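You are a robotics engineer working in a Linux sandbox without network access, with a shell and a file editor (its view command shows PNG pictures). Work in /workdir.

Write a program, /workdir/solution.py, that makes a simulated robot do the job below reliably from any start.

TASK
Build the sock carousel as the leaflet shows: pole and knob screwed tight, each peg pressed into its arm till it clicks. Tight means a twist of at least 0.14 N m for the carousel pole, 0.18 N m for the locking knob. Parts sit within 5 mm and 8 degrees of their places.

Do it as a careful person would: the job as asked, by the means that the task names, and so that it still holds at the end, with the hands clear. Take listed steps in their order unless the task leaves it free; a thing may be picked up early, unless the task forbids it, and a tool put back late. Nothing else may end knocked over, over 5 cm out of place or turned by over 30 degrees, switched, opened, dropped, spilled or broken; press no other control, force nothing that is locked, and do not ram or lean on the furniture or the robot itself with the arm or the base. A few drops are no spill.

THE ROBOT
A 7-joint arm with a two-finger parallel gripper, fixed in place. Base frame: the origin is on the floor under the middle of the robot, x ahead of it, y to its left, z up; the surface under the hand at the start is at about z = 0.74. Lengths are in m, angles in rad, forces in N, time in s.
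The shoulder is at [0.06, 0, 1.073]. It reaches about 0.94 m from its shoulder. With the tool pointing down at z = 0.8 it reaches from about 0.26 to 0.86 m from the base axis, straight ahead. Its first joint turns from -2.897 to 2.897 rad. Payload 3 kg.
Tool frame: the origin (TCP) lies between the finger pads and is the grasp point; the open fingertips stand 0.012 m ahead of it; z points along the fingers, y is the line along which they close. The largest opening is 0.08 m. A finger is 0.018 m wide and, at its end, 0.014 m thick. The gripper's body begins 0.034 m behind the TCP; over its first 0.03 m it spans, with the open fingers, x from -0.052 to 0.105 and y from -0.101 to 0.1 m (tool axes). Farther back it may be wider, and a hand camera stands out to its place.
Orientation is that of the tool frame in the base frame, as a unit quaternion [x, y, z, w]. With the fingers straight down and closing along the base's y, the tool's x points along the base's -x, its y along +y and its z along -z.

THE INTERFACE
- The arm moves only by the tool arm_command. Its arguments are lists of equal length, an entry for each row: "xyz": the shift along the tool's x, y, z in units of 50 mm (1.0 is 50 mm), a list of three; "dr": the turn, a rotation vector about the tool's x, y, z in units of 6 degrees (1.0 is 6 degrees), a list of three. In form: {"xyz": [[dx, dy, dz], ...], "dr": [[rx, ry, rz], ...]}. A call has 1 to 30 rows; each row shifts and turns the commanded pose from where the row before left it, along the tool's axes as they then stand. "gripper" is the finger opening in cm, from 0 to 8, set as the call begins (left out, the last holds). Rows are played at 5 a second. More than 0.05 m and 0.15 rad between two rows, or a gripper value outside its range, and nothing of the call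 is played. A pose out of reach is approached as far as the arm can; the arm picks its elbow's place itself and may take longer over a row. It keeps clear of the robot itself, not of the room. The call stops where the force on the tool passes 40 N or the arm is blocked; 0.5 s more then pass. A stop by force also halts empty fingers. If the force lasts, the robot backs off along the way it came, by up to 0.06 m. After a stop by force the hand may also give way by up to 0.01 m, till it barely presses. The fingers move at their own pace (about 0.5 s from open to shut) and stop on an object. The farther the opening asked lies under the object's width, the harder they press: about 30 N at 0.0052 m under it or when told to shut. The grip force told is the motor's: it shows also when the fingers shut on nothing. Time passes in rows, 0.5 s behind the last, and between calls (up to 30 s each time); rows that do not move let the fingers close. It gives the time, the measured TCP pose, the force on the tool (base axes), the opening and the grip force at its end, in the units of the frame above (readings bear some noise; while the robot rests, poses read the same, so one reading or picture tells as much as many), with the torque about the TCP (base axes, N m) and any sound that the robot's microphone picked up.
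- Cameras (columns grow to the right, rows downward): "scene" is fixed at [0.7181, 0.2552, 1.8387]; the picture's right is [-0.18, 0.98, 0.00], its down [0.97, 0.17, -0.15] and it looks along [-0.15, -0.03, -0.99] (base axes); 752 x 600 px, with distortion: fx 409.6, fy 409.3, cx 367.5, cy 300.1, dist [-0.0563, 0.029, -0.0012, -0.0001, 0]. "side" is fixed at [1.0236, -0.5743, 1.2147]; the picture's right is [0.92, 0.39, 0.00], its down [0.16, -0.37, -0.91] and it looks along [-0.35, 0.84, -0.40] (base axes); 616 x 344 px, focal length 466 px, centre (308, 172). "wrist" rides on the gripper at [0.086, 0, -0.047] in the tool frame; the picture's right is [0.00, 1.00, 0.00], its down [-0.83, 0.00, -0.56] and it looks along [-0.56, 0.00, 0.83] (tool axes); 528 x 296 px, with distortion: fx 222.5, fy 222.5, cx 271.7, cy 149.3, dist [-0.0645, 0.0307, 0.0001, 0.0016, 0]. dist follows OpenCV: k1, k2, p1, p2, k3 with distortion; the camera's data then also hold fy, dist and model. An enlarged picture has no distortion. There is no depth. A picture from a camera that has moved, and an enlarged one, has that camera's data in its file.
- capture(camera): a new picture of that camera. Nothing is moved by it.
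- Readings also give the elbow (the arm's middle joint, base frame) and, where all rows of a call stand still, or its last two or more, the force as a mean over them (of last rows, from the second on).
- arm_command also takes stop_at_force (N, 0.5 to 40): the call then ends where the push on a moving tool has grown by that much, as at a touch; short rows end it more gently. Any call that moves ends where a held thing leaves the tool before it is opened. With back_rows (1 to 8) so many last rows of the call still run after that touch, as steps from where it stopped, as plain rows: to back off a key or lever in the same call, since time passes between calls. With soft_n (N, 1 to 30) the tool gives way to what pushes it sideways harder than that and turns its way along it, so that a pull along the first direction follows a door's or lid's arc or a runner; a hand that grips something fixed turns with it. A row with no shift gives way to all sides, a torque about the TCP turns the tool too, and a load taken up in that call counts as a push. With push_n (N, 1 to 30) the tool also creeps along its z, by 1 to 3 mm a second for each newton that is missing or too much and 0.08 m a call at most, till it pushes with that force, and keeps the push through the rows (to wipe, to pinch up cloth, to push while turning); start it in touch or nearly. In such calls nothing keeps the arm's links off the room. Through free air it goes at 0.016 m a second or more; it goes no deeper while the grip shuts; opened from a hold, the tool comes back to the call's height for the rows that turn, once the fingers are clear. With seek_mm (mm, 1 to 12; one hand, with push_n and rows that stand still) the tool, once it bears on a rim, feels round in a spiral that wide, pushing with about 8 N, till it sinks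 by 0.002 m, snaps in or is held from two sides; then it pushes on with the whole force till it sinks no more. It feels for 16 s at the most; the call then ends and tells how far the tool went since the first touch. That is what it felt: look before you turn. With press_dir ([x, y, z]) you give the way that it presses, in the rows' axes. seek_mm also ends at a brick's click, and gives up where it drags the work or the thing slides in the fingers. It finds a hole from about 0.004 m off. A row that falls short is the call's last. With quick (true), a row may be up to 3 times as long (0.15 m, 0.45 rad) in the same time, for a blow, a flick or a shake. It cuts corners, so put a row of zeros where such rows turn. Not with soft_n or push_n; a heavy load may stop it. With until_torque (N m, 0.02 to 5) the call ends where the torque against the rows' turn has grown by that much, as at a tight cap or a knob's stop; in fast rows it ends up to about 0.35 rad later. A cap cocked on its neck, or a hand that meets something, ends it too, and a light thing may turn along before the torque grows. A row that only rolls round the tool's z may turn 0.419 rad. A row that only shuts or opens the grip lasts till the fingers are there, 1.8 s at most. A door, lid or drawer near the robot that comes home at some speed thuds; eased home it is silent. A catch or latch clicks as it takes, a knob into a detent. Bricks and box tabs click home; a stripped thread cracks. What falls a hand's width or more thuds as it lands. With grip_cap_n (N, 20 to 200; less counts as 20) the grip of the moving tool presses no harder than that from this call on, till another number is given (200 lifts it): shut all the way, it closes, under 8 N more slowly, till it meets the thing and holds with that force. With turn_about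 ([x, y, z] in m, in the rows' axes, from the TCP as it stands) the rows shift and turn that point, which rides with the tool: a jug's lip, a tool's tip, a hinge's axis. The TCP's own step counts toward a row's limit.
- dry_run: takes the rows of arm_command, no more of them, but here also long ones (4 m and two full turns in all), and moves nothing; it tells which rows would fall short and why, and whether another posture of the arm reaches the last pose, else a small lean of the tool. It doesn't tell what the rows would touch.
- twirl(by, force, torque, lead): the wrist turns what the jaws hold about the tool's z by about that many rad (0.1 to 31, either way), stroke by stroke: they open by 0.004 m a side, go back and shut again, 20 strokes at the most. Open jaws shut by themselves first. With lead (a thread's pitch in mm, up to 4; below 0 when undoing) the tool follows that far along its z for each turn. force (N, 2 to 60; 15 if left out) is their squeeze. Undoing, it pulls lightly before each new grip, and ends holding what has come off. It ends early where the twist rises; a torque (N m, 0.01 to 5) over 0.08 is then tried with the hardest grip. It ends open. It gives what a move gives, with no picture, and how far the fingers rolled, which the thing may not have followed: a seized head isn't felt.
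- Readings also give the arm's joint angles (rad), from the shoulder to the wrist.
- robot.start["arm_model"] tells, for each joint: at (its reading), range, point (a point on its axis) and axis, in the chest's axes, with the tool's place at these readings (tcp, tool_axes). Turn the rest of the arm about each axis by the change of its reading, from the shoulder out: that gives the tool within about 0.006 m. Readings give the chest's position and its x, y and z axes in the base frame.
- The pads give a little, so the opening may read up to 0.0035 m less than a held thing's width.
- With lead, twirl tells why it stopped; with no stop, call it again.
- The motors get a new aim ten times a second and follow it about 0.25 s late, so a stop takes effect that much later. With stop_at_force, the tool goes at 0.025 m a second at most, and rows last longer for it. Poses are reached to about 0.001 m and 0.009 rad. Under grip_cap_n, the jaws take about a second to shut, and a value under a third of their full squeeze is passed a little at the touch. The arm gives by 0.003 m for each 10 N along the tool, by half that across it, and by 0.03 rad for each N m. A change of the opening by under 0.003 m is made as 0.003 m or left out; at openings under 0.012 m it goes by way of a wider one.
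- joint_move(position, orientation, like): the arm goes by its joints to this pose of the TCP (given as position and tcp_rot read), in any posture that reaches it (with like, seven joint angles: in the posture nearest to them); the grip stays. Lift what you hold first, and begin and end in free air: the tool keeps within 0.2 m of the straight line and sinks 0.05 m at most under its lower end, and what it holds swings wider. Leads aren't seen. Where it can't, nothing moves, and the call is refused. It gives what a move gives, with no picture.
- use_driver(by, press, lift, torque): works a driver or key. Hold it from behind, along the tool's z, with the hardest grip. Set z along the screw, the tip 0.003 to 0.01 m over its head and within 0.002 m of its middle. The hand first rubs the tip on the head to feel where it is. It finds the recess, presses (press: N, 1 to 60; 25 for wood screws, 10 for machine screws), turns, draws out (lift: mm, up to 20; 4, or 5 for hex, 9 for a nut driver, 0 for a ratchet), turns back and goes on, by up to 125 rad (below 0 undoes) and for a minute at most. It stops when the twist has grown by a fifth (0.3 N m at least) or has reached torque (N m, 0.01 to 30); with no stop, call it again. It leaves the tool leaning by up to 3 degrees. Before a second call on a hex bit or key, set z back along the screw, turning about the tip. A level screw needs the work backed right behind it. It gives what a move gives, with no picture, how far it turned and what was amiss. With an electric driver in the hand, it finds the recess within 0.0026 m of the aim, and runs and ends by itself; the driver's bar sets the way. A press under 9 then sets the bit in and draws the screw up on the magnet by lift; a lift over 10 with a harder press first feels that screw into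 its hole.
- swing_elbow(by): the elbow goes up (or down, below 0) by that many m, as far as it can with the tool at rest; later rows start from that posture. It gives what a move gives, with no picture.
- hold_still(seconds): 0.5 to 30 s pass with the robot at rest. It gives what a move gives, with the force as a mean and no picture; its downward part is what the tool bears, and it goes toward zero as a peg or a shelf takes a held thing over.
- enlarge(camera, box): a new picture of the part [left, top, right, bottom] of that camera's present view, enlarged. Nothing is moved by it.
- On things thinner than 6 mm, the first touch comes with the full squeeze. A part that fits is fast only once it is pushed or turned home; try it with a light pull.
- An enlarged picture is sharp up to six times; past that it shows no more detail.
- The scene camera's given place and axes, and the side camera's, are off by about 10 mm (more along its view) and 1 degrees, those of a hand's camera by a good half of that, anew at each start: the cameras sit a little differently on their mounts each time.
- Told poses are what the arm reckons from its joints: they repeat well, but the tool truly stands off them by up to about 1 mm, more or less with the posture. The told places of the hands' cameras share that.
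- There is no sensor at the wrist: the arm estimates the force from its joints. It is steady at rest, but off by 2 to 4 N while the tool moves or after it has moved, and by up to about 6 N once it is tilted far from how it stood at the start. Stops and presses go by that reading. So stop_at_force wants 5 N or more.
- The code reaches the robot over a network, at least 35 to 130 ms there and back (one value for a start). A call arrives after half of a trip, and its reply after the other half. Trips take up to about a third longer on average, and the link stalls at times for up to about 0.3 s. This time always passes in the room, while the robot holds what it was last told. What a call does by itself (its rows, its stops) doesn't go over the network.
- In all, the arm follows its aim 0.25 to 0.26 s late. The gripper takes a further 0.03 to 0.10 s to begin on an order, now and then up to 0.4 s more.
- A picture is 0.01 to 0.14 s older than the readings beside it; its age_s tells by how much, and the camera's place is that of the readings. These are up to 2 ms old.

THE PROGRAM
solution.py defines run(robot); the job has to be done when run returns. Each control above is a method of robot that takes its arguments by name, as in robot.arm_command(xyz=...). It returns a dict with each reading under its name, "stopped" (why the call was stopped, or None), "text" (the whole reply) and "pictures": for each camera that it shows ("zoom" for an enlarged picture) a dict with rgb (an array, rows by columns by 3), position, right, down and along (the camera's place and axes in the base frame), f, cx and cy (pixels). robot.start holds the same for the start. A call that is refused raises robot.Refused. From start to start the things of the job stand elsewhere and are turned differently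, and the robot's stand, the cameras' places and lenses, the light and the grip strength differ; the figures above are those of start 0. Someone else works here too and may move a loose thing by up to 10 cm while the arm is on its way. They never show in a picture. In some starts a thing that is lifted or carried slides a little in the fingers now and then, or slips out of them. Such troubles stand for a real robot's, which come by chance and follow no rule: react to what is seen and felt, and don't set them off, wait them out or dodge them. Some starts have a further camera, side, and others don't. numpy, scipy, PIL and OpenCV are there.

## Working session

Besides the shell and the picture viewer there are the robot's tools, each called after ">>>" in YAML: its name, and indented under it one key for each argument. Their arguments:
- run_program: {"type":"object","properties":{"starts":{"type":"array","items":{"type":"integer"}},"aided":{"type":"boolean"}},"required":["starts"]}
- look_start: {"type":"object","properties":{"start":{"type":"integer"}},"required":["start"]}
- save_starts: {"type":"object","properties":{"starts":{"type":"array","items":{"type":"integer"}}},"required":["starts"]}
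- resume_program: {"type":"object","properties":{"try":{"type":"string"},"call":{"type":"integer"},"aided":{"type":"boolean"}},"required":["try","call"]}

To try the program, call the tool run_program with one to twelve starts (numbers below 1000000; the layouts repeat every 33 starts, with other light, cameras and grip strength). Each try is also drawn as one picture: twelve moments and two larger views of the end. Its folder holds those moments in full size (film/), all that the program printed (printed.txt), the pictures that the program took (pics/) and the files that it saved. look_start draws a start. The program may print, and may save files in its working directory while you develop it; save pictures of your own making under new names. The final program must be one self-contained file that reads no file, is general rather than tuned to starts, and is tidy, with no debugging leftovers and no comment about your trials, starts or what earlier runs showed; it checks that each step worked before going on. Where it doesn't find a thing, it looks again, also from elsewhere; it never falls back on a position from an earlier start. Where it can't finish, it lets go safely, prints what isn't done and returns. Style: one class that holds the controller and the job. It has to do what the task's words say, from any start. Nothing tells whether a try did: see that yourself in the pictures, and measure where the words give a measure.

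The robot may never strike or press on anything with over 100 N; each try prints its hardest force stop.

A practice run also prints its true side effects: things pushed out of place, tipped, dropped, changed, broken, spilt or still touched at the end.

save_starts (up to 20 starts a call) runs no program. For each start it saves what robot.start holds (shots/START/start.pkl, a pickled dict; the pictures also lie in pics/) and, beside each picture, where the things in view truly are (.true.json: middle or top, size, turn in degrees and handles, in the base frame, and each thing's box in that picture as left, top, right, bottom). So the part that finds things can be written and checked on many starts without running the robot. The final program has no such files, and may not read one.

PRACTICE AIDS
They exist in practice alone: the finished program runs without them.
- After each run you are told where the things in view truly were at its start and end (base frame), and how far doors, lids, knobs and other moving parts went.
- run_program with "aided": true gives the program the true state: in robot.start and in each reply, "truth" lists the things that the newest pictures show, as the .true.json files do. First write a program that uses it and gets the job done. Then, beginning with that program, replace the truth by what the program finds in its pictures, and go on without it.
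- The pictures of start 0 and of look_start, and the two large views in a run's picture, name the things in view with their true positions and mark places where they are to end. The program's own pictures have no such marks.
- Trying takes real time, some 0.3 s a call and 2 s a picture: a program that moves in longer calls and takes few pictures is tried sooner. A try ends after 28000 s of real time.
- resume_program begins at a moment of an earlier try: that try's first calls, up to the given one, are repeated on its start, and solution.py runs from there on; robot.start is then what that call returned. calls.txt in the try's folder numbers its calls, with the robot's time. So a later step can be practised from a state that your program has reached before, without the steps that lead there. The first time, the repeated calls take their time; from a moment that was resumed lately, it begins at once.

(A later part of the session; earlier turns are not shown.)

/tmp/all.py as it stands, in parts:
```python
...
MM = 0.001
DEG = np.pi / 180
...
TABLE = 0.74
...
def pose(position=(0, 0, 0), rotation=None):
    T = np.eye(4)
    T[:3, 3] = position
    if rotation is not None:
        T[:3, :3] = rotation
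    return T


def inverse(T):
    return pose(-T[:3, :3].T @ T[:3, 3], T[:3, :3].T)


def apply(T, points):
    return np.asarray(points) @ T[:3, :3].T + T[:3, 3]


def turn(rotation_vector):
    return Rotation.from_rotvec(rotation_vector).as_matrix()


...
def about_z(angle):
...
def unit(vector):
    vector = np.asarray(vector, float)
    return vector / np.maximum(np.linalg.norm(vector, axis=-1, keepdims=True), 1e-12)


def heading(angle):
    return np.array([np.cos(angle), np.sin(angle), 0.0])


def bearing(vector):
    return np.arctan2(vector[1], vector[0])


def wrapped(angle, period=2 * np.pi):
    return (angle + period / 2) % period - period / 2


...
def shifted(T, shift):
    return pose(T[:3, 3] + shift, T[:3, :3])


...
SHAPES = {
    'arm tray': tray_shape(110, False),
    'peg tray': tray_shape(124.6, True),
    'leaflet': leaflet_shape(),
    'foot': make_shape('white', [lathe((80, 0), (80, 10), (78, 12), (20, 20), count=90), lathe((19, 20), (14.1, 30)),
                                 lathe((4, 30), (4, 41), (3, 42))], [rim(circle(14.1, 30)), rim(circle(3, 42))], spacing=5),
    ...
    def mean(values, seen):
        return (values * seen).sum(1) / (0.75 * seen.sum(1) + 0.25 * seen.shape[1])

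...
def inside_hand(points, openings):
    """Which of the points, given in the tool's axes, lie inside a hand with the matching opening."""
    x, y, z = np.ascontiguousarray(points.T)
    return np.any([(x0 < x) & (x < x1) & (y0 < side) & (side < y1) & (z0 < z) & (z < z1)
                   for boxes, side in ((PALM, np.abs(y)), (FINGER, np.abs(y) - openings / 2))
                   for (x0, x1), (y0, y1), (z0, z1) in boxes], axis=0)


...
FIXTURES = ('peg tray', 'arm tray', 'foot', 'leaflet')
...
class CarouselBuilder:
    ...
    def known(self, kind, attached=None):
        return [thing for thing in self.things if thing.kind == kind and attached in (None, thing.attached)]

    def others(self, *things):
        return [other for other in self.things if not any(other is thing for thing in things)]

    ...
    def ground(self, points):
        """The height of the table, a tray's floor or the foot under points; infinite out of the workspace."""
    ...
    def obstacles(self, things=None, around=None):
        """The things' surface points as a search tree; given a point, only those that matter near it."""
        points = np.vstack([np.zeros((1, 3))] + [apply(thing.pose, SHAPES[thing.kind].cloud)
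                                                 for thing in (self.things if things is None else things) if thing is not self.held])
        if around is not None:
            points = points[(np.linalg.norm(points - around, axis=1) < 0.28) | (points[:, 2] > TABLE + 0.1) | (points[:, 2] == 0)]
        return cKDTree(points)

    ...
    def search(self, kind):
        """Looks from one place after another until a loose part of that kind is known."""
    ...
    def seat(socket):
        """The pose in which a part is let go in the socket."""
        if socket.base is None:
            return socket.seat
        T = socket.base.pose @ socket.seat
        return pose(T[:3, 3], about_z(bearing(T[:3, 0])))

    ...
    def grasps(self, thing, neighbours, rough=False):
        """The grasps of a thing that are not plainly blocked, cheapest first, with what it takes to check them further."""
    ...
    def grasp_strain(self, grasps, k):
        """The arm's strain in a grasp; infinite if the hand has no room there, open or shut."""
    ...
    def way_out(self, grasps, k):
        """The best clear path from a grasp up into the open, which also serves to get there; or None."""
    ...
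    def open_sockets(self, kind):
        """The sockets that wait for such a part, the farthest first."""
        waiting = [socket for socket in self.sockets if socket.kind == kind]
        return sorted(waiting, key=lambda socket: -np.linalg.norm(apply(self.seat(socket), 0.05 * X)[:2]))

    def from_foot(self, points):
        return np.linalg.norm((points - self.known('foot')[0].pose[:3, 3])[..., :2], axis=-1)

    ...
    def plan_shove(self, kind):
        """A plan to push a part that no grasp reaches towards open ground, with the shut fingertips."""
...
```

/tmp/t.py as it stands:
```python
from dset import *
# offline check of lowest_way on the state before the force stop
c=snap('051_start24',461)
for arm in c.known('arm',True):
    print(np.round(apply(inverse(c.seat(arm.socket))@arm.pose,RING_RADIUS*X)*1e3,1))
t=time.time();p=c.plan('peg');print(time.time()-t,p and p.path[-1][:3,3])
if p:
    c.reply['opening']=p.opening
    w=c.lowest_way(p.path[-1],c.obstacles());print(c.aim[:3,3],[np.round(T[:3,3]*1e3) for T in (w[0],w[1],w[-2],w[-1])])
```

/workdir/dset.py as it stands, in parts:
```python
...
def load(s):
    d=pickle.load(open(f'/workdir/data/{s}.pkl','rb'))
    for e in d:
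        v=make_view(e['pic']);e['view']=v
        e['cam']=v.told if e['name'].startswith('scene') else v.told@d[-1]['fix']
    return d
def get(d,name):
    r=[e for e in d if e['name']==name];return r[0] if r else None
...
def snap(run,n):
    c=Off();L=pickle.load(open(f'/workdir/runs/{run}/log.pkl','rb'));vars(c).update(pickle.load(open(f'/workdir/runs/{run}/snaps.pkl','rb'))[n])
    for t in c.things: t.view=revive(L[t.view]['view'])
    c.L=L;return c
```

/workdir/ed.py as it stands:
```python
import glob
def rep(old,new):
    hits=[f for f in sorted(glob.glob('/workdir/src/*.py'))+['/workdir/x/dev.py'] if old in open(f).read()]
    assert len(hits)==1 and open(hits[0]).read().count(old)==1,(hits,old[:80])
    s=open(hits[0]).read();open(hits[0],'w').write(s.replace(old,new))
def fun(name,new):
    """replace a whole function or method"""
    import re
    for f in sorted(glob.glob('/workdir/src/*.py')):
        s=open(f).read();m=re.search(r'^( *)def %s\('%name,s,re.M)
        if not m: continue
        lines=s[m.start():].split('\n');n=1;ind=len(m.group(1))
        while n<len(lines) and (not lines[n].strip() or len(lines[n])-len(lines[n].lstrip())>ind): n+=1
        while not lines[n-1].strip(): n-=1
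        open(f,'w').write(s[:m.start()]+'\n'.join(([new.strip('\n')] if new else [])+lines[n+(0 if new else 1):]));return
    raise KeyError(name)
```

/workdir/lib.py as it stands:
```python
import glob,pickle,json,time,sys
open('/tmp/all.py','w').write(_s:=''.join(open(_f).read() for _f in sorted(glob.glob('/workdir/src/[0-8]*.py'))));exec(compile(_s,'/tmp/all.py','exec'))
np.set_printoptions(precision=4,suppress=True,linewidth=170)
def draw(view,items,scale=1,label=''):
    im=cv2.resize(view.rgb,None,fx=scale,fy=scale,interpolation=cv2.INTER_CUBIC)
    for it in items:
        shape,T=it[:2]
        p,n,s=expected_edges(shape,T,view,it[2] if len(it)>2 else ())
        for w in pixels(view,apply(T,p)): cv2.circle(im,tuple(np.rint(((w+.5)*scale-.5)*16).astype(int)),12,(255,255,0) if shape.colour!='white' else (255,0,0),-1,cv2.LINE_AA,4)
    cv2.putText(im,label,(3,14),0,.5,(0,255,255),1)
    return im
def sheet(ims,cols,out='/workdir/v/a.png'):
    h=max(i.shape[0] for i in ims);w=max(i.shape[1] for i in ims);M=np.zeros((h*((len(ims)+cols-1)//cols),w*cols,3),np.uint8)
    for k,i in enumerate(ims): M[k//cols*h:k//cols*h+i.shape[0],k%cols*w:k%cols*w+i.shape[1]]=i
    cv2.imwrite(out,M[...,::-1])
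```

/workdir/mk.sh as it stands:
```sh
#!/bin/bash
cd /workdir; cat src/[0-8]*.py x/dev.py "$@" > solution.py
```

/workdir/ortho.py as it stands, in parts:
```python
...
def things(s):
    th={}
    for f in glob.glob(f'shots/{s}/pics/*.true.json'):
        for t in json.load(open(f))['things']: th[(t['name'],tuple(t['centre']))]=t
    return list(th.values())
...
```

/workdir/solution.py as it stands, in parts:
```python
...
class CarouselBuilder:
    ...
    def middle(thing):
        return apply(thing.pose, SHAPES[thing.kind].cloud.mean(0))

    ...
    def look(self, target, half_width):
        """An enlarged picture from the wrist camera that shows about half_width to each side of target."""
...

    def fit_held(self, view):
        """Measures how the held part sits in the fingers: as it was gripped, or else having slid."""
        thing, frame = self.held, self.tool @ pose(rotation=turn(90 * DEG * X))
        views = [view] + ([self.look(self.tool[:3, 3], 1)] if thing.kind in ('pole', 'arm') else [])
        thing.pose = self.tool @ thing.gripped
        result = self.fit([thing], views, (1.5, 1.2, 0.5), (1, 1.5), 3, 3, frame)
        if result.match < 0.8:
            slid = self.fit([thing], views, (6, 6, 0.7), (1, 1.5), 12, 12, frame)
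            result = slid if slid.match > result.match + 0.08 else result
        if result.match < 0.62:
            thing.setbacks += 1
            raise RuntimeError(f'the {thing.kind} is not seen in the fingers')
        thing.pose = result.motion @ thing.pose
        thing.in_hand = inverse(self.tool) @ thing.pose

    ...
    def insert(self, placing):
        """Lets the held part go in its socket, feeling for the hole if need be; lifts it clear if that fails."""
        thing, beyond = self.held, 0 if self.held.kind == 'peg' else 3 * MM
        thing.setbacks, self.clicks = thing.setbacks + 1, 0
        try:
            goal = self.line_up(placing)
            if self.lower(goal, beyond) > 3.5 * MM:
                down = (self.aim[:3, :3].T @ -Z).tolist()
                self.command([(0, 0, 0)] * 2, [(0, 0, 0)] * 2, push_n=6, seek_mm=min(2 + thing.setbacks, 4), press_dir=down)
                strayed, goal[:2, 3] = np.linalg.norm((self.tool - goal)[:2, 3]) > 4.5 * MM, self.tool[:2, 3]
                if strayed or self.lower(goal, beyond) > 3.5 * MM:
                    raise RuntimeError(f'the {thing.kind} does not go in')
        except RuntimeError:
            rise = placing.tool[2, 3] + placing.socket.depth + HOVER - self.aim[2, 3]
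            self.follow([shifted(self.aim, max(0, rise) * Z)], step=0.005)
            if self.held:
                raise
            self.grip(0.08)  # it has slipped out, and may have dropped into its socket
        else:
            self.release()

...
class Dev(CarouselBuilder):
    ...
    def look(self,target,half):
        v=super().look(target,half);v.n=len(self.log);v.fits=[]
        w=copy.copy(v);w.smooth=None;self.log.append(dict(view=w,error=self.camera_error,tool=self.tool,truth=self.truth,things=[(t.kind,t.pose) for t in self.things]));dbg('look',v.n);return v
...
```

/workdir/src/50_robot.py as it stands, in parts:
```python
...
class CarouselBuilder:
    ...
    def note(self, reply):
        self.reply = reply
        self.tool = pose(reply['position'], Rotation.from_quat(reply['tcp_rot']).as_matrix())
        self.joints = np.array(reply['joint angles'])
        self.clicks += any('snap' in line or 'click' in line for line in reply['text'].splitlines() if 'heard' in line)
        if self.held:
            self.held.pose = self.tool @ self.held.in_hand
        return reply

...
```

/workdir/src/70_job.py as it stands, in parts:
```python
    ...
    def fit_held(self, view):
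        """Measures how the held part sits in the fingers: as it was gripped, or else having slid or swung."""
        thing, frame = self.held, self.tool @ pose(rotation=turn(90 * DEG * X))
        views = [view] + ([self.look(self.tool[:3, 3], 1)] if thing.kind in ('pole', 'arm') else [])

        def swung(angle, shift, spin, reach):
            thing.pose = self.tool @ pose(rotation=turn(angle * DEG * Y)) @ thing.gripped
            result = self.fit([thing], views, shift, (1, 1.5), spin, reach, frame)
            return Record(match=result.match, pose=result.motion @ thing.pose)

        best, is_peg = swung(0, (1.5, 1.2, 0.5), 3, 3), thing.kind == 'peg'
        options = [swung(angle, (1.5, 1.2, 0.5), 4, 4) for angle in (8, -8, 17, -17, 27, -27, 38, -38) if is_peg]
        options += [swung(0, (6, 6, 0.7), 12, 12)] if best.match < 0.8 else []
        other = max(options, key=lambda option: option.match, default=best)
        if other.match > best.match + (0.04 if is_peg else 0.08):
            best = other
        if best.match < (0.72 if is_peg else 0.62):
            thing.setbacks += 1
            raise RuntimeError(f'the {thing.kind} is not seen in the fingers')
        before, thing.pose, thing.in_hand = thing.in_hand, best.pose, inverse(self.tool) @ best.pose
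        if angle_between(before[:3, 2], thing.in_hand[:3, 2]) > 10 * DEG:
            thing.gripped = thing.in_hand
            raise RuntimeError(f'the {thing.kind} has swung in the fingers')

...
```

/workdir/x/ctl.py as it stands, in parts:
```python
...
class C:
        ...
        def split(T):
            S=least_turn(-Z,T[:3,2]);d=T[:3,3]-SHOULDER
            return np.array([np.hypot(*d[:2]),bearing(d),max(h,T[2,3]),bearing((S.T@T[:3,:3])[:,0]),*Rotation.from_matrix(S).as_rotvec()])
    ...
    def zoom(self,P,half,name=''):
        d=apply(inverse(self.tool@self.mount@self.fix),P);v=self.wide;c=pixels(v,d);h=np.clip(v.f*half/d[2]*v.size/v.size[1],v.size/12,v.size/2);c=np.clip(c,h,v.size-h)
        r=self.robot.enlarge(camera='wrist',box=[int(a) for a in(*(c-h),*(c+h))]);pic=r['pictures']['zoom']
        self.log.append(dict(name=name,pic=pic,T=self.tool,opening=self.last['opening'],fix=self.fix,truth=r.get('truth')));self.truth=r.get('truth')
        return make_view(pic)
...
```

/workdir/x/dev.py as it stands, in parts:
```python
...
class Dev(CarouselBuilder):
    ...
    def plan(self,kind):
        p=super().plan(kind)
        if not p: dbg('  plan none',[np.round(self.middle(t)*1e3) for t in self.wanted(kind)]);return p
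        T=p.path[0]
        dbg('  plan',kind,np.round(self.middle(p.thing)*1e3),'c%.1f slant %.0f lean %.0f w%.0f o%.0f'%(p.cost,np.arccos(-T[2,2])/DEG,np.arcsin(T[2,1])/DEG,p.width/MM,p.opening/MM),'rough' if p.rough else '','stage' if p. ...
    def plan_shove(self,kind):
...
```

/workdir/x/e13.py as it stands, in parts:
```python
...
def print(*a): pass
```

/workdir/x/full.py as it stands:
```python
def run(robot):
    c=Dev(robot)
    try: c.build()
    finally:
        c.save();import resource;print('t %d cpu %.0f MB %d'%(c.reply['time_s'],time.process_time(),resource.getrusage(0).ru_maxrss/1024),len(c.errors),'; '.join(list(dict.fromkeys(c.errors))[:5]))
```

```bash
cd /workdir && ./mk.sh x/full.py && cat t4.py | head -30; python3 - <<'E'
import cv2,glob,numpy as np
fs=sorted(glob.glob('/workdir/runs/050_start24/pics/*zoom.png'))[-24:]
ims=[]
for f in fs[::2]:
    im=cv2.resize(cv2.imread(f),(480,270));cv2.putText(im,f[-12:-9],(3,16),0,.6,(0,255,255),2);ims.append(im)
cv2.imwrite('/workdir/v/a.png',np.vstack([np.hstack(ims[k:k+3]) for k in range(0,12,3)]))
E
tail -12 runs/050_start24/calls.txt
```

```text
from t import *
def upto(s):
    c,note=setup(s)
    for kind,n in PART_COUNTS.items():
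        for _ in range(min(n,len(c.known(kind)))):
            try:
                for tr in range(3):
                    p=c.plan(kind);t=p.thing
                    if not p.socket: raise RuntimeError
                    t.in_hand=p.in_hand;t.width=p.width;c.held=t;pl=c.first_placing([p.socket]);c.held=None
                    t.pose=pl.seat.copy()
                    if p.socket.base: break
            except RuntimeError as e: return c
            if kind=='pole': t.pose=pose(t.pose[:3,3]-.005*Z)
            if kind=='peg': t.pose[2,3]-=.0145
            c.sockets=[k for k in c.sockets if k is not p.socket];c.add_to_carousel(t)
def top(c,centre,half=.15,px=450,extra=None):
    im=np.full((px,px,3),60,np.uint8);P=[];C=[]
    for t in c.things:
        p=apply(t.pose,SHAPES[t.kind].cloud);col=np.array({'pink':(255,100,170),'green':(60,200,60),'white':(230,230,230),'blue':(60,90,255)}[SHAPES[t.kind].colour])
        P.append(p);C.append(col*np.clip(.45+(p[:,2:]-TABLE)*10,0,1))
    if extra is not None: P.append(extra);C.append(np.tile((255,255,0),(len(extra),1)))
    P=np.vstack(P);C=np.vstack(C)
    for k in np.argsort(P[:,2]):
        u=(P[k,:2]-centre[:2])/half*px/2
        if abs(u).max()<px/2: cv2.circle(im,(int(px/2-u[1]),int(px/2-u[0])),2,C[k].tolist(),-1)
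    return im
if __name__=='__main__':
  ims=[]
  for s in map(int,sys.argv[1:]):
468 1158.9 s enlarge
469 1193.1 s arm_command
470 1193.2 s enlarge
471 1224.3 s arm_command
472 1224.4 s enlarge
473 1258.8 s arm_command
474 1258.9 s enlarge
475 1290.8 s arm_command
476 1290.9 s enlarge
477 1323.3 s arm_command
478 1323.4 s enlarge
479 1354.6 s arm_command
```

View /workdir/v/a.png

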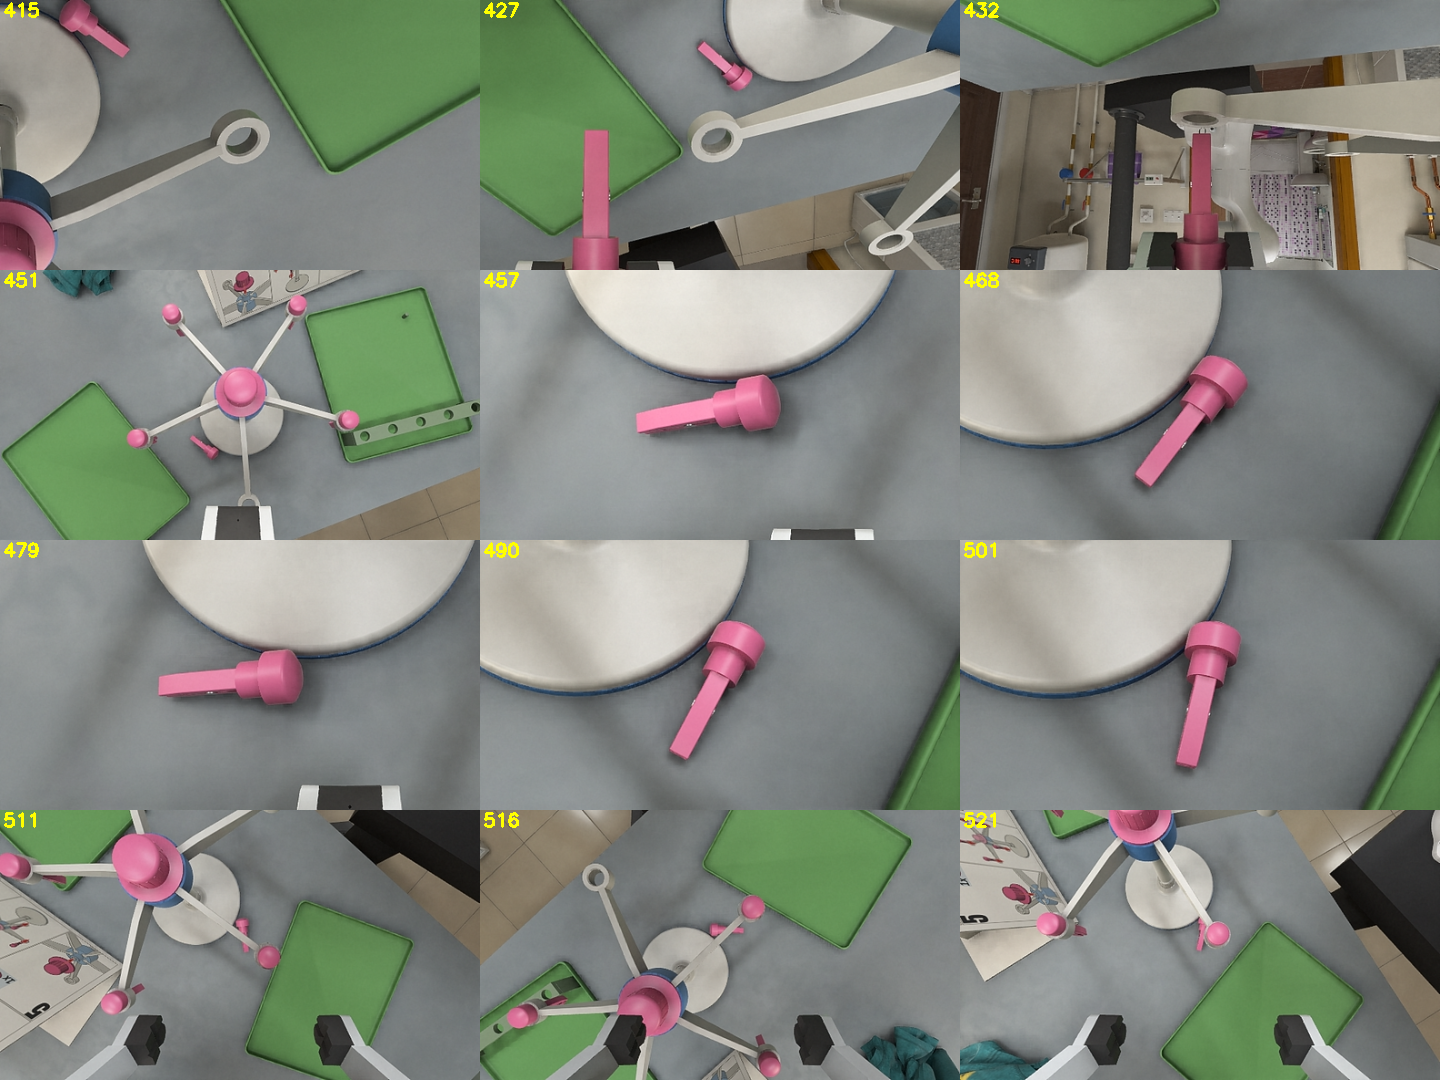

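```bash
cd /workdir && cat runs/050_start24/pics/457_zoom.json; cat > /tmp/t.py <<'E'
from dset import *
from collections import Counter
c=snap('051_start24',461)
for arm in c.known('arm',True):
    arm.pose = c.seat(arm.socket) @ pose(rotation=turn(1.5 * DEG * Y));arm.pose[2, 3] = TABLE + 156.8 * MM
j=json.load(open('runs/050_start24/pics/457_zoom.json'))
def hit(u,v,z):
    u*=528/480;v*=296/270
    d=np.array(j['along'])+(u-j['cx'])/j['f']*np.array(j['right'])+(v-j['cy'])/j['f']*np.array(j['down']);o=np.array(j['position']);return o+d*(TABLE+z-o[2])/d[2]
print(cv2.imread('runs/050_start24/pics/457_zoom.png').shape)
tip,head=hit(158,152,.004),hit(298,133,.011);rim=[hit(u,v,.002) for u,v in((88,2),(250,113),(412,2))]
A=np.array([[2*p[0],2*p[1],1] for p in rim]);cx,cy,k=np.linalg.solve(A,[p[0]**2+p[1]**2 for p in rim]);print(cx,cy,np.sqrt(k+cx*cx+cy*cy),tip,head,np.linalg.norm(tip-head))
f=c.known('foot')[0].pose[:3,3];off=np.array([f[0]-cx,f[1]-cy,0]);tip+=off;head+=off
T=pose(tip,about_z(bearing(head-tip))@turn(83*DEG*Y));print(repr(T),c.from_foot(apply(T,.052*Z)))
t=Record(kind='peg',pose=T,attached=False,misses=[],view=None);c.things.append(t)
for rough in (0,1):
    g=c.grasps(t,c.others(t),rough);print(rough,len(g.order))
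    ok=[k for k in g.order if np.isfinite(c.grasp_strain(g,k))];print(' strain ok',len(ok),Counter(np.round(g.widths[ok]*1e3).tolist()),Counter(np.round(g.widths[g.order]*1e3).tolist()))
    print(' way',sum(bool(c.way_out(g,k)) for k in ok[:60]))
    for k in ok[:8]: print('  ',np.round(g.widths[k]*1e3),'slant %.0f'%(np.arccos(-g.tools[k][2,2])/DEG),np.round(g.tools[k][:3,:3].T,2).tolist())
E
OMP_NUM_THREADS=1 PYTHONPATH=$PYTHONPATH:. python3 /tmp/t.py
```

```text
{"position": [0.233, 0.4417, 0.8951], "right": [0.2626, -0.9649, 0.0025], "down": [-0.9484, -0.2586, -0.1837], "along": [0.1779, 0.0459, -0.983], "f": 409.6, "cx": 386.0, "cy": 149.6, "age_s": 0.032}(296, 528, 3)
0.3328413941409598 0.5152933627933824 0.0770508199535133 [0.2334 0.5232 0.744 ] [0.2549 0.4689 0.751 ] 0.058827180176138576
array([[ 0.045 ,  0.9294,  0.3664,  0.2367],
       [-0.1133,  0.3691, -0.9225,  0.5203],
       [-0.9925,  0.    ,  0.1219,  0.744 ],
       [ 0.    ,  0.    ,  0.    ,  1.    ]]) 0.08984947986168931
0 0
 strain ok 0 Counter() Counter()
 way 0
1 74
 strain ok 2 Counter({60.0: 2}) Counter({60.0: 58, 28.0: 8, 25.0: 8})
 way 2
   60.0 slant 38 [[0.77, 0.2, 0.61], [0.25, -0.97, 0.0], [0.59, 0.15, -0.79]]
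   60.0 slant 38 [[0.77, 0.2, 0.61], [0.25, -0.97, 0.0], [0.59, 0.15, -0.79]]
```

```bash
cd /workdir && cat > mc3.py <<'E'
from dset import *
import re
def built(run):
    txt=open(f'runs/{run}/debug.txt').read()
    n=int(re.findall(r'@ (\d+) advance peg \d+\n> attach peg\n> pick',txt)[-1]);c=snap(run,n);c.L=None
    c.things=[t for t in c.things if t.attached or t.kind in FIXTURES]
    for t in c.things: t.view=None
    for arm in c.known('arm',True):
        arm.pose = c.seat(arm.socket) @ pose(rotation=turn(1.5 * DEG * Y));arm.pose[2, 3] = TABLE + 156.8 * MM
    return c
def floor(c,q):
    g=np.minimum(c.ground(q),TABLE+.03)
    for tray in c.known('arm tray')+c.known('peg tray'):
        d=(np.abs(apply(inverse(tray.pose),q)[:,:2])-SHAPES[tray.kind].corners.max(0)[:2]).max(1);g[(d<0)&(d>-.003)]=TABLE+.012
    return g
def rest(c,p,yaw):
    best=None
    for pitch in np.arange(60,120,1)*DEG:
        T=pose(p,about_z(yaw)@turn(pitch*Y))@pose(-.04*Z);q=apply(T,SHAPES['peg'].cloud)
        T[2,3]+=(floor(c,q)-q[:,2]).max();h=apply(T,.042*Z)[2]
        if best is None or h<best[0]: best=h,T
    return best[1]
def randpeg(c,r,lo,hi):
    f=c.known('foot')[0].pose[:3,3];b=bearing(c.seat(c.open_sockets('peg')[0])[:3,3]-f)
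    while 1:
        T=rest(c,f+r.uniform(lo,hi)*heading(r.uniform(0,2*np.pi)),r.uniform(0,2*np.pi))
        q=apply(T,SHAPES['peg'].cloud)
        if c.obstacles().query(q[q[:,2]>q[:,2].min()+.012])[0].min()>.002 and (c.from_foot(apply(T,.052*Z))>.088 or c.from_foot(apply(T,.052*Z))<.07): return T
def cheapest(c,t,rough):
    g=c.grasps(t,c.others(t),rough)
    for k in g.order:
        if g.costs[k]<9 and np.isfinite(c.grasp_strain(g,k)):
            w=c.way_out(g,k)
            if w and g.costs[k]+g.strains[k]+w.cost<9.5: return g.costs[k]+g.strains[k]+w.cost
    return np.inf
def simpush(c,t,path):
    d=(path[0]-path[1])[:3,3];n=int(np.linalg.norm(d)/MM);way=unit(d);f0=c.known('foot')[0].pose[:3,3]
    def push(at,way):
        com=apply(t.pose,.04*Z);r=(at-com)[:2];rp=np.array([-r[1],r[0]]);f=np.linalg.solve(np.eye(2)+np.outer(rp,rp)/.018**2,way[:2]*.0005)
        t.pose=pose(com+np.append(f,0),about_z(rp@f/.018**2))@pose(-com)@t.pose
    for i in range(n+1):
        T=shifted(path[1],d*i/n)
        for _ in range(6):
            cl=apply(t.pose,SHAPES['peg'].cloud);ins=inside_hand(apply(inverse(T),cl),0)
            infoot=(c.from_foot(cl)<.0795)&(cl[:,2]<TABLE+.009)
            if infoot.any(): push(cl[infoot].mean(0),unit((cl[infoot].mean(0)-f0)*(1,1,0)))
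            if not ins.any(): break
            push(cl[ins].mean(0),way)
    t.pose=rest(c,apply(t.pose,.04*Z),bearing(t.pose[:3,2]))
def loc(c,t):
    f=c.known('foot')[0].pose[:3,3];a=apply(t.pose,[(0,0,0),(0,0,.052)])
    return 't(%d,%d)h(%d,%d)'%tuple(x for p in a for x in(c.from_foot(p)*1e3,wrapped(bearing(p-f)-bearing(f))/DEG))
if __name__=='__main__':
  tot={}
  for run in sys.argv[4:]:
    c=built(run);r=np.random.default_rng(int(run.split('start')[1]));base=list(c.things);f=c.known('foot')[0].pose[:3,3]
    print(run,'foot at %.2f'%np.linalg.norm(f[:2]),'arms',sorted(int(wrapped(bearing(a.pose[:3,0])-bearing(f))/DEG) for a in c.known('arm')))
    for i in range(int(sys.argv[1])):
        c.things=base;t=Record(kind='peg',pose=randpeg(c,r,float(sys.argv[2]),float(sys.argv[3])),attached=False,misses=[],view=None);c.things=base+[t];o=[i,loc(c,t)];t0=time.time()
        ok=lambda:cheapest(c,t,0)<99 or cheapest(c,t,1)<99
        res='direct' if ok() else 'fail'
        for c.failures in range(0 if res=='direct' else 5):
            p=c.plan_shove('peg')
            if not p: o.append('NOSHOVE');break
            simpush(c,t,p.path);o.append('sh%d/%d '%(np.linalg.norm((p.path[0]-p.path[1])[:3,3])*1e3-9,np.arccos(-p.path[0][2,2])/DEG)+loc(c,t))
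            if ok(): res='shoved';break
        c.failures=0;tot[res]=tot.get(res,0)+1
        if res!='direct': print(' ',res,*o,'%.0fs'%(time.time()-t0),flush=True)
  print(tot)
E
(OMP_NUM_THREADS=1 timeout 560 python3 mc3.py 10 .06 .16 049_start114 049_start116 > /tmp/m1.txt 2>&1 &) ; OMP_NUM_THREADS=1 timeout 560 python3 mc3.py 10 .06 .16 049_start115 049_start132 > /tmp/m2.txt 2>&1; cat /tmp/m1.txt /tmp/m2.txt
```

```text
049_start114 foot at 0.75 arms [-174, -102, -30, 41, 113]
  fail 0 t(147,0)h(130,19) NOSHOVE 17s
  fail 1 t(92,176)h(142,-176) sh10/20 t(89,177)h(136,-172) sh9/51 t(83,170)h(128,-175) sh10/51 t(93,176)h(140,-172) sh9/34 t(86,173)h(134,-176) sh10/45 t(83,171)h(127,-172) 124s
  fail 3 t(98,4)h(123,27) NOSHOVE 18s
  fail 7 t(79,22)h(59,-17) NOSHOVE 31s
049_start115 foot at 0.59 arms [-174, -102, -30, 41, 113]
  fail 3 t(123,-11)h(102,12) sh10/20 t(118,-18)h(95,6) NOSHOVE 56s
  fail 6 t(131,-90)h(92,-72) sh39/51 t(162,-99)h(113,-93) sh10/45 t(168,-99)h(117,-98) NOSHOVE 46s
  fail 8 t(95,-13)h(127,-34) NOSHOVE 34s
049_start132 foot at 0.66 arms [-173, -101, -29, 42, 114]
  fail 1 t(159,-5)h(155,-24) sh10/34 t(156,-1)h(149,-20) NOSHOVE 51s
{'direct': 16, 'fail': 4}
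```

```bash
cd /workdir && cat > /tmp/t.py <<'E'
import glob,re,numpy as np
n=0;tot=0
for f in sorted(glob.glob('runs/*/debug.txt')):
    txt=open(f).read();m=re.search(r'cal \[.*?\] \[.*?\] \[(.*?)\]',txt)
    if not m or 'advance peg' not in txt: continue
    tot+=1
    foot=np.array(m.group(1).split(),float)[:2]*1e3
    for e in re.finditer(r"^! (\w+) RuntimeError\('the peg (is not in the fingers|has not stayed in its place)",txt,re.M):
        pos=re.findall(r'^   \.\d+ [\d.]+ \[(.*?)\]',txt[:e.start()],re.M)[-2:]
        pos=[np.linalg.norm(np.array(p.split(),float)[:2]-foot) for p in pos]
        g=re.search(r'found peg \[(.*?)\] tilt (\d+)',txt[e.end():])
        p=np.array(g.group(1).split(),float)[:2]-foot if g else None
        print(f.split('/')[1],e.group(1),e.group(2)[:7],'hand r',np.round(pos),'->',None if p is None else ('r%d b%d'%(np.linalg.norm(p),(np.degrees(np.arctan2(p[1],p[0])-np.arctan2(foot[1],foot[0]))+180)%360-180),g.group(2)))
print(tot)
E
python3 /tmp/t.py
```

```text
026_start5 travel is not  hand r [299. 259.] -> None
026_start7 pick is not  hand r [490. 504.] -> ('r498 b-96', '82')
027_start17 pick is not  hand r [475. 475.] -> ('r506 b-70', '82')
027_start4 travel is not  hand r [413. 326.] -> ('r384 b-92', '82')
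028_start19 travel is not  hand r [395. 347.] -> ('r424 b-61', '83')
028_start5 pick is not  hand r [350. 349.] -> ('r332 b-82', '81')
028_start5 pick is not  hand r [343. 342.] -> ('r323 b-83', '83')
028_start5 pick is not  hand r [333. 332.] -> ('r311 b-84', '83')
029_start40 travel is not  hand r [437. 414.] -> ('r312 b-89', '82')
029_start46 travel is not  hand r [383. 378.] -> ('r355 b-95', '82')
035_start68 travel is not  hand r [436. 297.] -> ('r339 b111', '82')
036_start79 travel is not  hand r [384. 385.] -> ('r351 b-89', '82')
036_start82 check_seated has not hand r [142. 150.] -> ('r172 b115', '83')
038_start100 pick is not  hand r [294. 294.] -> ('r356 b-94', '82')
039_start112 travel is not  hand r [325. 105.] -> ('r224 b-167', '83')
049_start134 pick is not  hand r [354. 354.] -> ('r353 b-69', '83')
049_start134 travel is not  hand r [436. 280.] -> ('r400 b-59', '92')
049_start136 pick is not  hand r [350. 347.] -> ('r385 b-90', '79')
049_start136 pick is not  hand r [388. 410.] -> ('r511 b-97', '88')
051_start24 check_seated has not hand r [175.  51.] -> ('r114 b-57', '84')
87
```

```bash
cd /workdir && cat > /tmp/e.py <<'E'
from ed import *
rep("""    def fit_held(self, view):""","""    def fit_held(self, view, needed=True):""")
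rep("""for angle in (8, -8, 17, -17, 27, -27, 38, -38) if is_peg]""","""for angle in (8, -8, 17, -17, 27, -27, 38, -38, 50, -50) if is_peg]""")
rep("""        if best.match < (0.72 if is_peg else 0.62):
            thing.setbacks += 1
            raise RuntimeError(f'the {thing.kind} is not seen in the fingers')
        before, thing.pose, thing.in_hand = thing.in_hand, best.pose, inverse(self.tool) @ best.pose
""","""        before, seen = thing.in_hand, best.match > (0.72 if is_peg else 0.62)
        thing.in_hand = inverse(self.tool) @ best.pose if seen else before
        thing.pose = self.tool @ thing.in_hand
        if needed and not seen:
            thing.setbacks += 1
            raise RuntimeError(f'the {thing.kind} is not seen in the fingers')
""")
rep("""                    raise RuntimeError(f'the {thing.kind} does not go in')
""","""                    raise RuntimeError(f'the {thing.kind} does not go in')
            if thing.kind == 'peg':  # one that misses its ring swings aside too easily for that to be felt
                self.fit_held(self.look(self.middle(thing), 0.06), needed=False)
""")
E
PYTHONPATH=$PYTHONPATH:. python3 /tmp/e.py; ./mk.sh x/full.py; python3 -c "import ast;ast.parse(open('solution.py').read())"
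```

```text
(no output)
```

>>> run_program:
  starts: [57,53,54,55]

```text
start 57: the program ran to its end; ended at 1023 s after 465 calls; force stops 0; side effects: none; picture: runs/053_start57/film.png
truly, at the start (base frame, m): weighted carousel foot middle [0.336, 0.514, 0.761], turned 141.0 degrees; slotted hub middle [0.595, 0.539, 0.764], turned -16.0 degrees; carousel arm middle [0.062, 0.436, 0.755], turned 10.0 degrees; carousel arm middle [0.052, 0.491, 0.755], turned 10.0 degrees; carousel arm middle [0.042, 0.546, 0.755], turned 10.0 degrees; carousel arm middle [0.031, 0.601, 0.755], turned 10.0 degrees; carousel arm middle [0.021, 0.656, 0.755], turned 10.0 degrees; carousel pole middle [0.698, 0.384, 0.83], turned -43.0 degrees; locking knob middle [0.61, 0.423, 0.76], turned 166.0 degrees; swivel peg middle [0.496, 0.369, 0.777], turned -16.0 degrees; swivel peg middle [0.544, 0.356, 0.777], turned -16.0 degrees; swivel peg middle [0.656, 0.49, 0.752], turned 117.0 degrees; swivel peg middle [0.737, 0.442, 0.757], turned 164.0 degrees; swivel peg middle [0.73, 0.323, 0.755], turned -13.0 degrees; green peg tray middle [0.621, 0.444, 0.767], turned -16.0 degrees
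truly, at the end (base frame, m): weighted carousel foot middle [0.337, 0.509, 0.761], turned 120.0 degrees; slotted hub middle [0.337, 0.509, 0.91], turned 87.0 degrees; carousel arm middle [0.381, 0.44, 0.904], turned -57.0 degrees; carousel arm middle [0.26, 0.539, 0.904], turned 159.0 degrees; carousel arm middle [0.285, 0.446, 0.904], turned -129.0 degrees; carousel arm middle [0.416, 0.531, 0.904], turned 15.0 degrees; carousel arm middle [0.342, 0.592, 0.904], turned 86.0 degrees; carousel pole middle [0.337, 0.509, 0.856], turned -140.0 degrees; locking knob middle [0.337, 0.509, 0.933], turned 64.0 degrees; swivel peg middle [0.469, 0.545, 0.885], turned 15.0 degrees; swivel peg middle [0.345, 0.646, 0.885], turned 68.0 degrees; swivel peg middle [0.209, 0.559, 0.885], turned 81.0 degrees; swivel peg middle [0.41, 0.394, 0.885], turned 5.0 degrees; swivel peg middle [0.251, 0.404, 0.885], turned -59.0 degrees
The carousel is built.
t 1023 cpu 106 MB 285 1 survey@46: the peg tray is not seen in its place

start 53: the program ran to its end; ended at 1184 s after 490 calls; force stops 0; side effects: none; picture: runs/053_start53/film.png
truly, at the start (base frame, m): weighted carousel foot middle [0.594, 0.275, 0.761], turned -27.0 degrees; slotted hub middle [0.897, 0.136, 0.764], turned 22.0 degrees; carousel arm middle [0.341, 0.378, 0.755], turned -29.0 degrees; carousel arm middle [0.368, 0.427, 0.755], turned -29.0 degrees; carousel arm middle [0.395, 0.476, 0.755], turned -29.0 degrees; carousel arm middle [0.422, 0.525, 0.755], turned -29.0 degrees; carousel arm middle [0.449, 0.574, 0.755], turned -29.0 degrees; carousel pole middle [0.85, -0.042, 0.759], turned 133.0 degrees; locking knob middle [0.833, 0.059, 0.76], turned 162.0 degrees;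 swivel peg middle [0.683, 0.042, 0.777], turned -43.0 degrees; swivel peg middle [0.719, 0.009, 0.777], turned -43.0 degrees; swivel peg middle [0.941, 0.01, 0.757], turned 137.0 degrees; swivel peg middle [0.859, -0.111, 0.748], turned 55.0 degrees; swivel peg middle [0.796, -0.102, 0.756], turned 59.0 degrees
truly, at the end (base frame, m): weighted carousel foot middle [0.594, 0.276, 0.761], turned -34.0 degrees; slotted hub middle [0.594, 0.275, 0.91], turned -153.0 degrees; carousel arm middle [0.537, 0.335, 0.904], turned 133.0 degrees; carousel arm middle [0.521, 0.239, 0.904], turned -153.0 degrees; carousel arm middle [0.675, 0.262, 0.904], turned -9.0 degrees; carousel arm middle [0.607, 0.194, 0.904], turned -81.0 degrees; carousel arm middle [0.632, 0.348, 0.904], turned 63.0 degrees; carousel pole middle [0.594, 0.276, 0.856], turned -37.0 degrees; locking knob middle [0.594, 0.276, 0.933], turned -1.0 degrees; swivel peg middle [0.657, 0.397, 0.885], turned -55.0 degrees; swivel peg middle [0.729, 0.253, 0.885], turned 121.0 degrees; swivel peg middle [0.615, 0.14, 0.885], turned -36.0 degrees; swivel peg middle [0.472, 0.215, 0.885], turned -49.0 degrees; swivel peg middle [0.5, 0.375, 0.885], turned 49.0 degrees; green peg tray middle [0.825, 0.053, 0.767], turned -42.0 degrees
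The carousel is built.
t 1183 cpu 251 MB 294 0

start 54: the program ran to its end; ended at 1100 s after 463 calls; force stops 0; side effects: none; picture: runs/053_start54/film.png
truly, at the start (base frame, m): weighted carousel foot middle [0.475, 0.545, 0.761], turned 133.0 degrees; slotted hub middle [0.672, 0.538, 0.764], turned 3.0 degrees; carousel arm middle [0.101, 0.456, 0.755], turned -30.0 degrees; carousel arm middle [0.129, 0.504, 0.755], turned -30.0 degrees; carousel arm middle [0.158, 0.553, 0.755], turned -30.0 degrees; carousel arm middle [0.186, 0.601, 0.755], turned -30.0 degrees; carousel arm middle [0.214, 0.649, 0.755], turned -30.0 degrees; carousel pole middle [0.766, 0.334, 0.759], turned 165.0 degrees; locking knob middle [0.789, 0.419, 0.76], turned 80.0 degrees; swivel peg middle [0.605, 0.33, 0.777], turned -15.0 degrees; swivel peg middle [0.654, 0.317, 0.777], turned -15.0 degrees; swivel peg middle [0.727, 0.27, 0.752], turned -15.0 degrees; swivel peg middle [0.71, 0.396, 0.752], turned 48.0 degrees; swivel peg middle [0.765, 0.259, 0.756], turned 65.0 degrees; green arm tray middle [0.158, 0.553, 0.746], turned -30.0 degrees; green peg tray middle [0.729, 0.406, 0.767], turned -15.0 degrees
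truly, at the end (base frame, m): weighted carousel foot middle [0.477, 0.544, 0.761], turned 129.0 degrees; slotted hub middle [0.477, 0.544, 0.91], turned -55.0 degrees; carousel arm middle [0.4, 0.571, 0.904], turned 161.0 degrees; carousel arm middle [0.429, 0.478, 0.904], turned -126.0 degrees; carousel arm middle [0.556, 0.57, 0.904], turned 19.0 degrees; carousel arm middle [0.527, 0.478, 0.904], turned -53.0 degrees; carousel arm middle [0.479, 0.626, 0.904], turned 89.0 degrees; carousel pole middle [0.477, 0.544, 0.856], turned -33.0 degrees; locking knob middle [0.477, 0.544, 0.933], turned 87.0 degrees; swivel peg middle [0.479, 0.681, 0.885], turned -127.0 degrees; swivel peg middle [0.607, 0.587, 0.885], turned 51.0 degrees; swivel peg middle [0.397, 0.434, 0.885], turned -30.0 degrees; swivel peg middle [0.348, 0.588, 0.885], turned -122.0 degrees; swivel peg middle [0.559, 0.434, 0.885], turned -145.0 degrees
The carousel is built.
t 1100 cpu 243 MB 285 0

start 55: the program ran to its end; ended at 997 s after 453 calls; force stops 0; side effects: none; picture: runs/053_start55/film.png
truly, at the start (base frame, m): weighted carousel foot middle [0.617, 0.332, 0.761], turned 63.0 degrees; slotted hub middle [0.857, 0.15, 0.764], turned -174.0 degrees; carousel arm middle [0.307, 0.464, 0.755], turned -45.0 degrees; carousel arm middle [0.347, 0.504, 0.755], turned -45.0 degrees; carousel arm middle [0.387, 0.543, 0.755], turned -45.0 degrees; carousel arm middle [0.426, 0.583, 0.755], turned -45.0 degrees; carousel arm middle [0.466, 0.622, 0.755], turned -45.0 degrees; carousel pole middle [0.936, 0.098, 0.83], turned -47.0 degrees; locking knob middle [0.814, 0.025, 0.76], turned 163.0 degrees; swivel peg middle [0.67, 0.084, 0.777], turned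 -47.0 degrees; swivel peg middle [0.704, 0.047, 0.777], turned -47.0 degrees; swivel peg middle [0.903, 0.037, 0.752], turned -1.0 degrees; swivel peg middle [0.765, -0.051, 0.752], turned -46.0 degrees; swivel peg middle [0.922, -0.058, 0.748], turned 88.0 degrees; green arm tray middle [0.387, 0.543, 0.746], turned -45.0 degrees
truly, at the end (base frame, m): weighted carousel foot middle [0.616, 0.331, 0.761], turned 63.0 degrees; slotted hub middle [0.616, 0.331, 0.91], turned -72.0 degrees; carousel arm middle [0.642, 0.253, 0.904], turned -71.0 degrees; carousel arm middle [0.549, 0.379, 0.904], turned 145.0 degrees; carousel arm middle [0.55, 0.283, 0.904], turned -143.0 degrees; carousel arm middle [0.699, 0.333, 0.904], turned 2.0 degrees; carousel arm middle [0.641, 0.41, 0.904], turned 73.0 degrees; carousel pole middle [0.616, 0.331, 0.856], turned -16.0 degrees; locking knob middle [0.616, 0.331, 0.933], turned 59.0 degrees; swivel peg middle [0.753, 0.335, 0.885], turned -19.0 degrees; swivel peg middle [0.656, 0.462, 0.885], turned 119.0 degrees; swivel peg middle [0.504, 0.41, 0.885], turned 115.0 degrees; swivel peg middle [0.507, 0.25, 0.885], turned -37.0 degrees; swivel peg middle [0.659, 0.202, 0.885], turned -25.0 degrees
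The carousel is built.
t 997 cpu 128 MB 280 0
```

```bash
cd /workdir && ls runs | tail -8; cat lv.py; for r in runs/05[23]_*; do [ -f $r/debug.txt ] || continue; echo == $r; python3 - $r <<'E'
import re,sys
txt=open(sys.argv[1]+'/debug.txt').read()
for m in re.finditer(r'look (\d+)\n((?:  fit peg \[.*\n){9,})(> release)?',txt):
    if m.group(3):
        L=m.group(2).strip().split('\n')
        print(m.group(1),[(re.search(r'match \[(.*?)\]',l).group(1),re.search(r'tilt (.*)',l).group(1)) for l in L[:1]],'n',re.search(r' n (\d+)',L[0]).group(1),'alt',sorted([(float(re.search(r'match \[(.*?)\]',l).group(1)),float(re.search(r'tilt (.*)',l).group(1))) for l in L[1:] if float(re.search(r'tilt (.*)',l).group(1))>9])[-1:])
E
done; sed -n 1,110p runs/053_start57/debug.txt | grep -v "^   \." | cut -c1-170 | head -60
```

```text
050_start27
050_start28
050_start29
051_start24
053_start53
053_start54
053_start55
053_start57
from dset import *
# usage: lv.py RUN n n RUN n ...  -> views with their fits ('12r' = raw)
ims=[]
for a in sys.argv[1:]:
    if '_' in a: L=pickle.load(open(f'runs/{a}/log.pkl','rb'));continue
    n=int(a.rstrip('r'));v=revive(L[n]['view']);last={}
    for k,T,m in v.fits: last[(k,tuple(np.round(apply(T,SHAPES[k].cloud.mean(0))/.03)))]=(k,T,m)
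    ims.append(draw(v,[] if 'r' in a else [(SHAPES[k],T) for k,T,m in last.values()],1,f'{n}'))
sheet(ims,min(len(ims),3 if len(ims)!=4 else 2),__import__("os").environ.get("O","/workdir/v/a.png"))
== runs/053_start53
71 [('0.95', '0.8')] n 61 alt [(0.74, 21.4)]
77 [('1.', '0.1')] n 63 alt [(0.77, 20.5)]
85 [('1.', '2.4')] n 32 alt [(0.89, 17.3)]
93 [('0.87', '0.7')] n 78 alt [(0.72, 12.2)]
102 [('0.94', '0.9')] n 70 alt [(0.75, 17.3)]
== runs/053_start54
69 [('0.89', '0.7')] n 63 alt [(0.65, 11.8)]
75 [('0.96', '0.3')] n 48 alt [(0.91, 18.8)]
82 [('0.88', '0.3')] n 75 alt [(0.69, 15.3)]
90 [('0.88', '0.3')] n 77 alt [(0.74, 12.0)]
98 [('0.93', '0.8')] n 70 alt [(0.82, 26.0)]
== runs/053_start55
68 [('0.98', '0.4')] n 54 alt [(0.62, 12.1)]
74 [('0.97', '0.2')] n 58 alt [(0.83, 14.5)]
81 [('0.92', '0.4')] n 80 alt [(0.69, 13.3)]
88 [('0.97', '4.9')] n 29 alt [(1.0, 14.5)]
96 [('0.92', '1.1')] n 80 alt [(0.76, 10.0)]
== runs/053_start57
80 [('1.', '0.8')] n 52 alt [(0.76, 13.8)]
86 [('1.', '0.1')] n 56 alt [(0.76, 9.3)]
93 [('0.99', '0.2')] n 74 alt [(0.81, 22.2)]
101 [('0.95', '0.3')] n 58 alt [(0.84, 13.5)]
108 [('0.91', '0.7')] n 55 alt [(0.85, 13.8)]
> survey
> view_from 0.6
> travel
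look 0
> observe
  found peg tray [636.3 475.5 764.3] tilt 0 merit 1.66
  found foot [347.3 507.9 748.5] tilt 0 merit 1.84
  found leaflet [618.  727.7 880. ] tilt 0 merit 1.66
> view_from 0.6
> travel
look 1
> observe
> view_from 0.6
> travel
look 2
> observe
  found arm tray [ 46.8 549.1 748.7] tilt 0 merit 1.90
> calibrate foot
> travel
look 3
  fit foot [3] match [0.96] n 167 [ -0.1   1.7 -12.8] [ 0.  0. -0. -0.] at [346.9 509.5 727.2] tilt 0.0
  fit foot [3] match [0.96] n 167 [ 0. -0. -0.] [ 0.  0. -0. -0.] at [346.9 509.5 727.2] tilt 0.0
> travel
look 4
  fit foot [4] match [0.95] n 214 [-0.2  0.2  0.9] [-0.  0.  0.  0.] at [346.7 509.8 728.1] tilt 0.0
  fit foot [4] match [0.95] n 214 [-0.  0.  0.] [-0.  0.  0.  0.] at [346.7 509.8 728.1] tilt 0.0
> travel
look 5
  fit foot [5] match [0.91] n 214 [-7.6 13.8 -0.2] [-0. -0. -0. -0.] at [339.  523.5 727.9] tilt 0.0
  fit foot [5] match [0.91] n 214 [-0.  0. -0.] [-0. -0. -0. -0.] at [339.  523.5 727.9] tilt 0.0
> travel
look 6
  fit foot [6] match [0.9] n 167 [-0.6  0.2 -1.3] [-0. -0. -0. -0.] at [338.4 523.8 726.6] tilt 0.0
  fit foot [6] match [0.9] n 167 [ 0. -0.  0.] [-0. -0. -0. -0.] at [338.4 523.8 726.6] tilt 0.0
> travel
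look 7
  fit foot [7] match [0.95] n 167 [-11.8 -10.2   0.2] [ 0. -0. -0. -0.] at [326.7 513.5 726.8] tilt 0.0
  fit foot [7] match [0.95] n 167 [-0. -0. -0.] [ 0. -0. -0. -0.] at [326.7 513.5 726.8] tilt 0.0
> travel
look 8
  fit foot [8] match [0.92] n 197 [0.1 0.1 1.2] [ 0. -0. -0. -0.] at [326.8 513.6 728. ] tilt 0.0
  fit foot [8] match [0.92] n 197 [0. 0. 0.] [ 0. -0. -0. -0.] at [326.8 513.6 728. ] tilt 0.0
  cal [  4.4  -1.5 -15.5] [-0.2   0.02  0.08] [0.337  0.5134 0.74  ]
  fit peg tray [0] match [0.66] n 190 [-5.1  5.8  0. ] [ 0.  -0.  -0.1  0. ] at [621.  440.5 740. ] tilt 0.0
  fit leaflet [0] match [0.93] n 83 [-8.7  0.6  0. ] [-0.   0.  -2.1 -0. ] at [612.  752.3 740. ] tilt 0.0
  fit arm tray [2] match [0.89] n 149 [-3.4  4.3 -0. ] [-0.  -0.  -0.5 -0. ] at [ 44.1 549.4 740. ] tilt 0.0
> view_from 0.38
> travel
look 9
  fit arm tray [9] match [0.8] n 231 [-3.  -1.2 -0. ] [-0.  -0.   0.2  0. ] at [ 41.1 548.2 740. ] tilt 0.0
  fit leaflet [0, 9] match [0.94 0.  ] n 82 [-0.3 -0.2  0. ] [-0.   0.  -0.3 -0. ] at [611.8 752.1 740. ] tilt 0.0
> observe
  found arm [ 39.  545.8 752.6] tilt 0 merit 1.99
  found arm [ 48.9 490.7 752.6] tilt 0 merit 1.99
  found arm [ 58.9 435.3 752.6] tilt 0 merit 1.98
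  found arm [ 19.  656.6 752.6] tilt 0 merit 1.98
  found arm [ 29.1 601.1 752.6] tilt 0 merit 1.97
< observe cpu 6.3
> view_from 0.38
> travel
```

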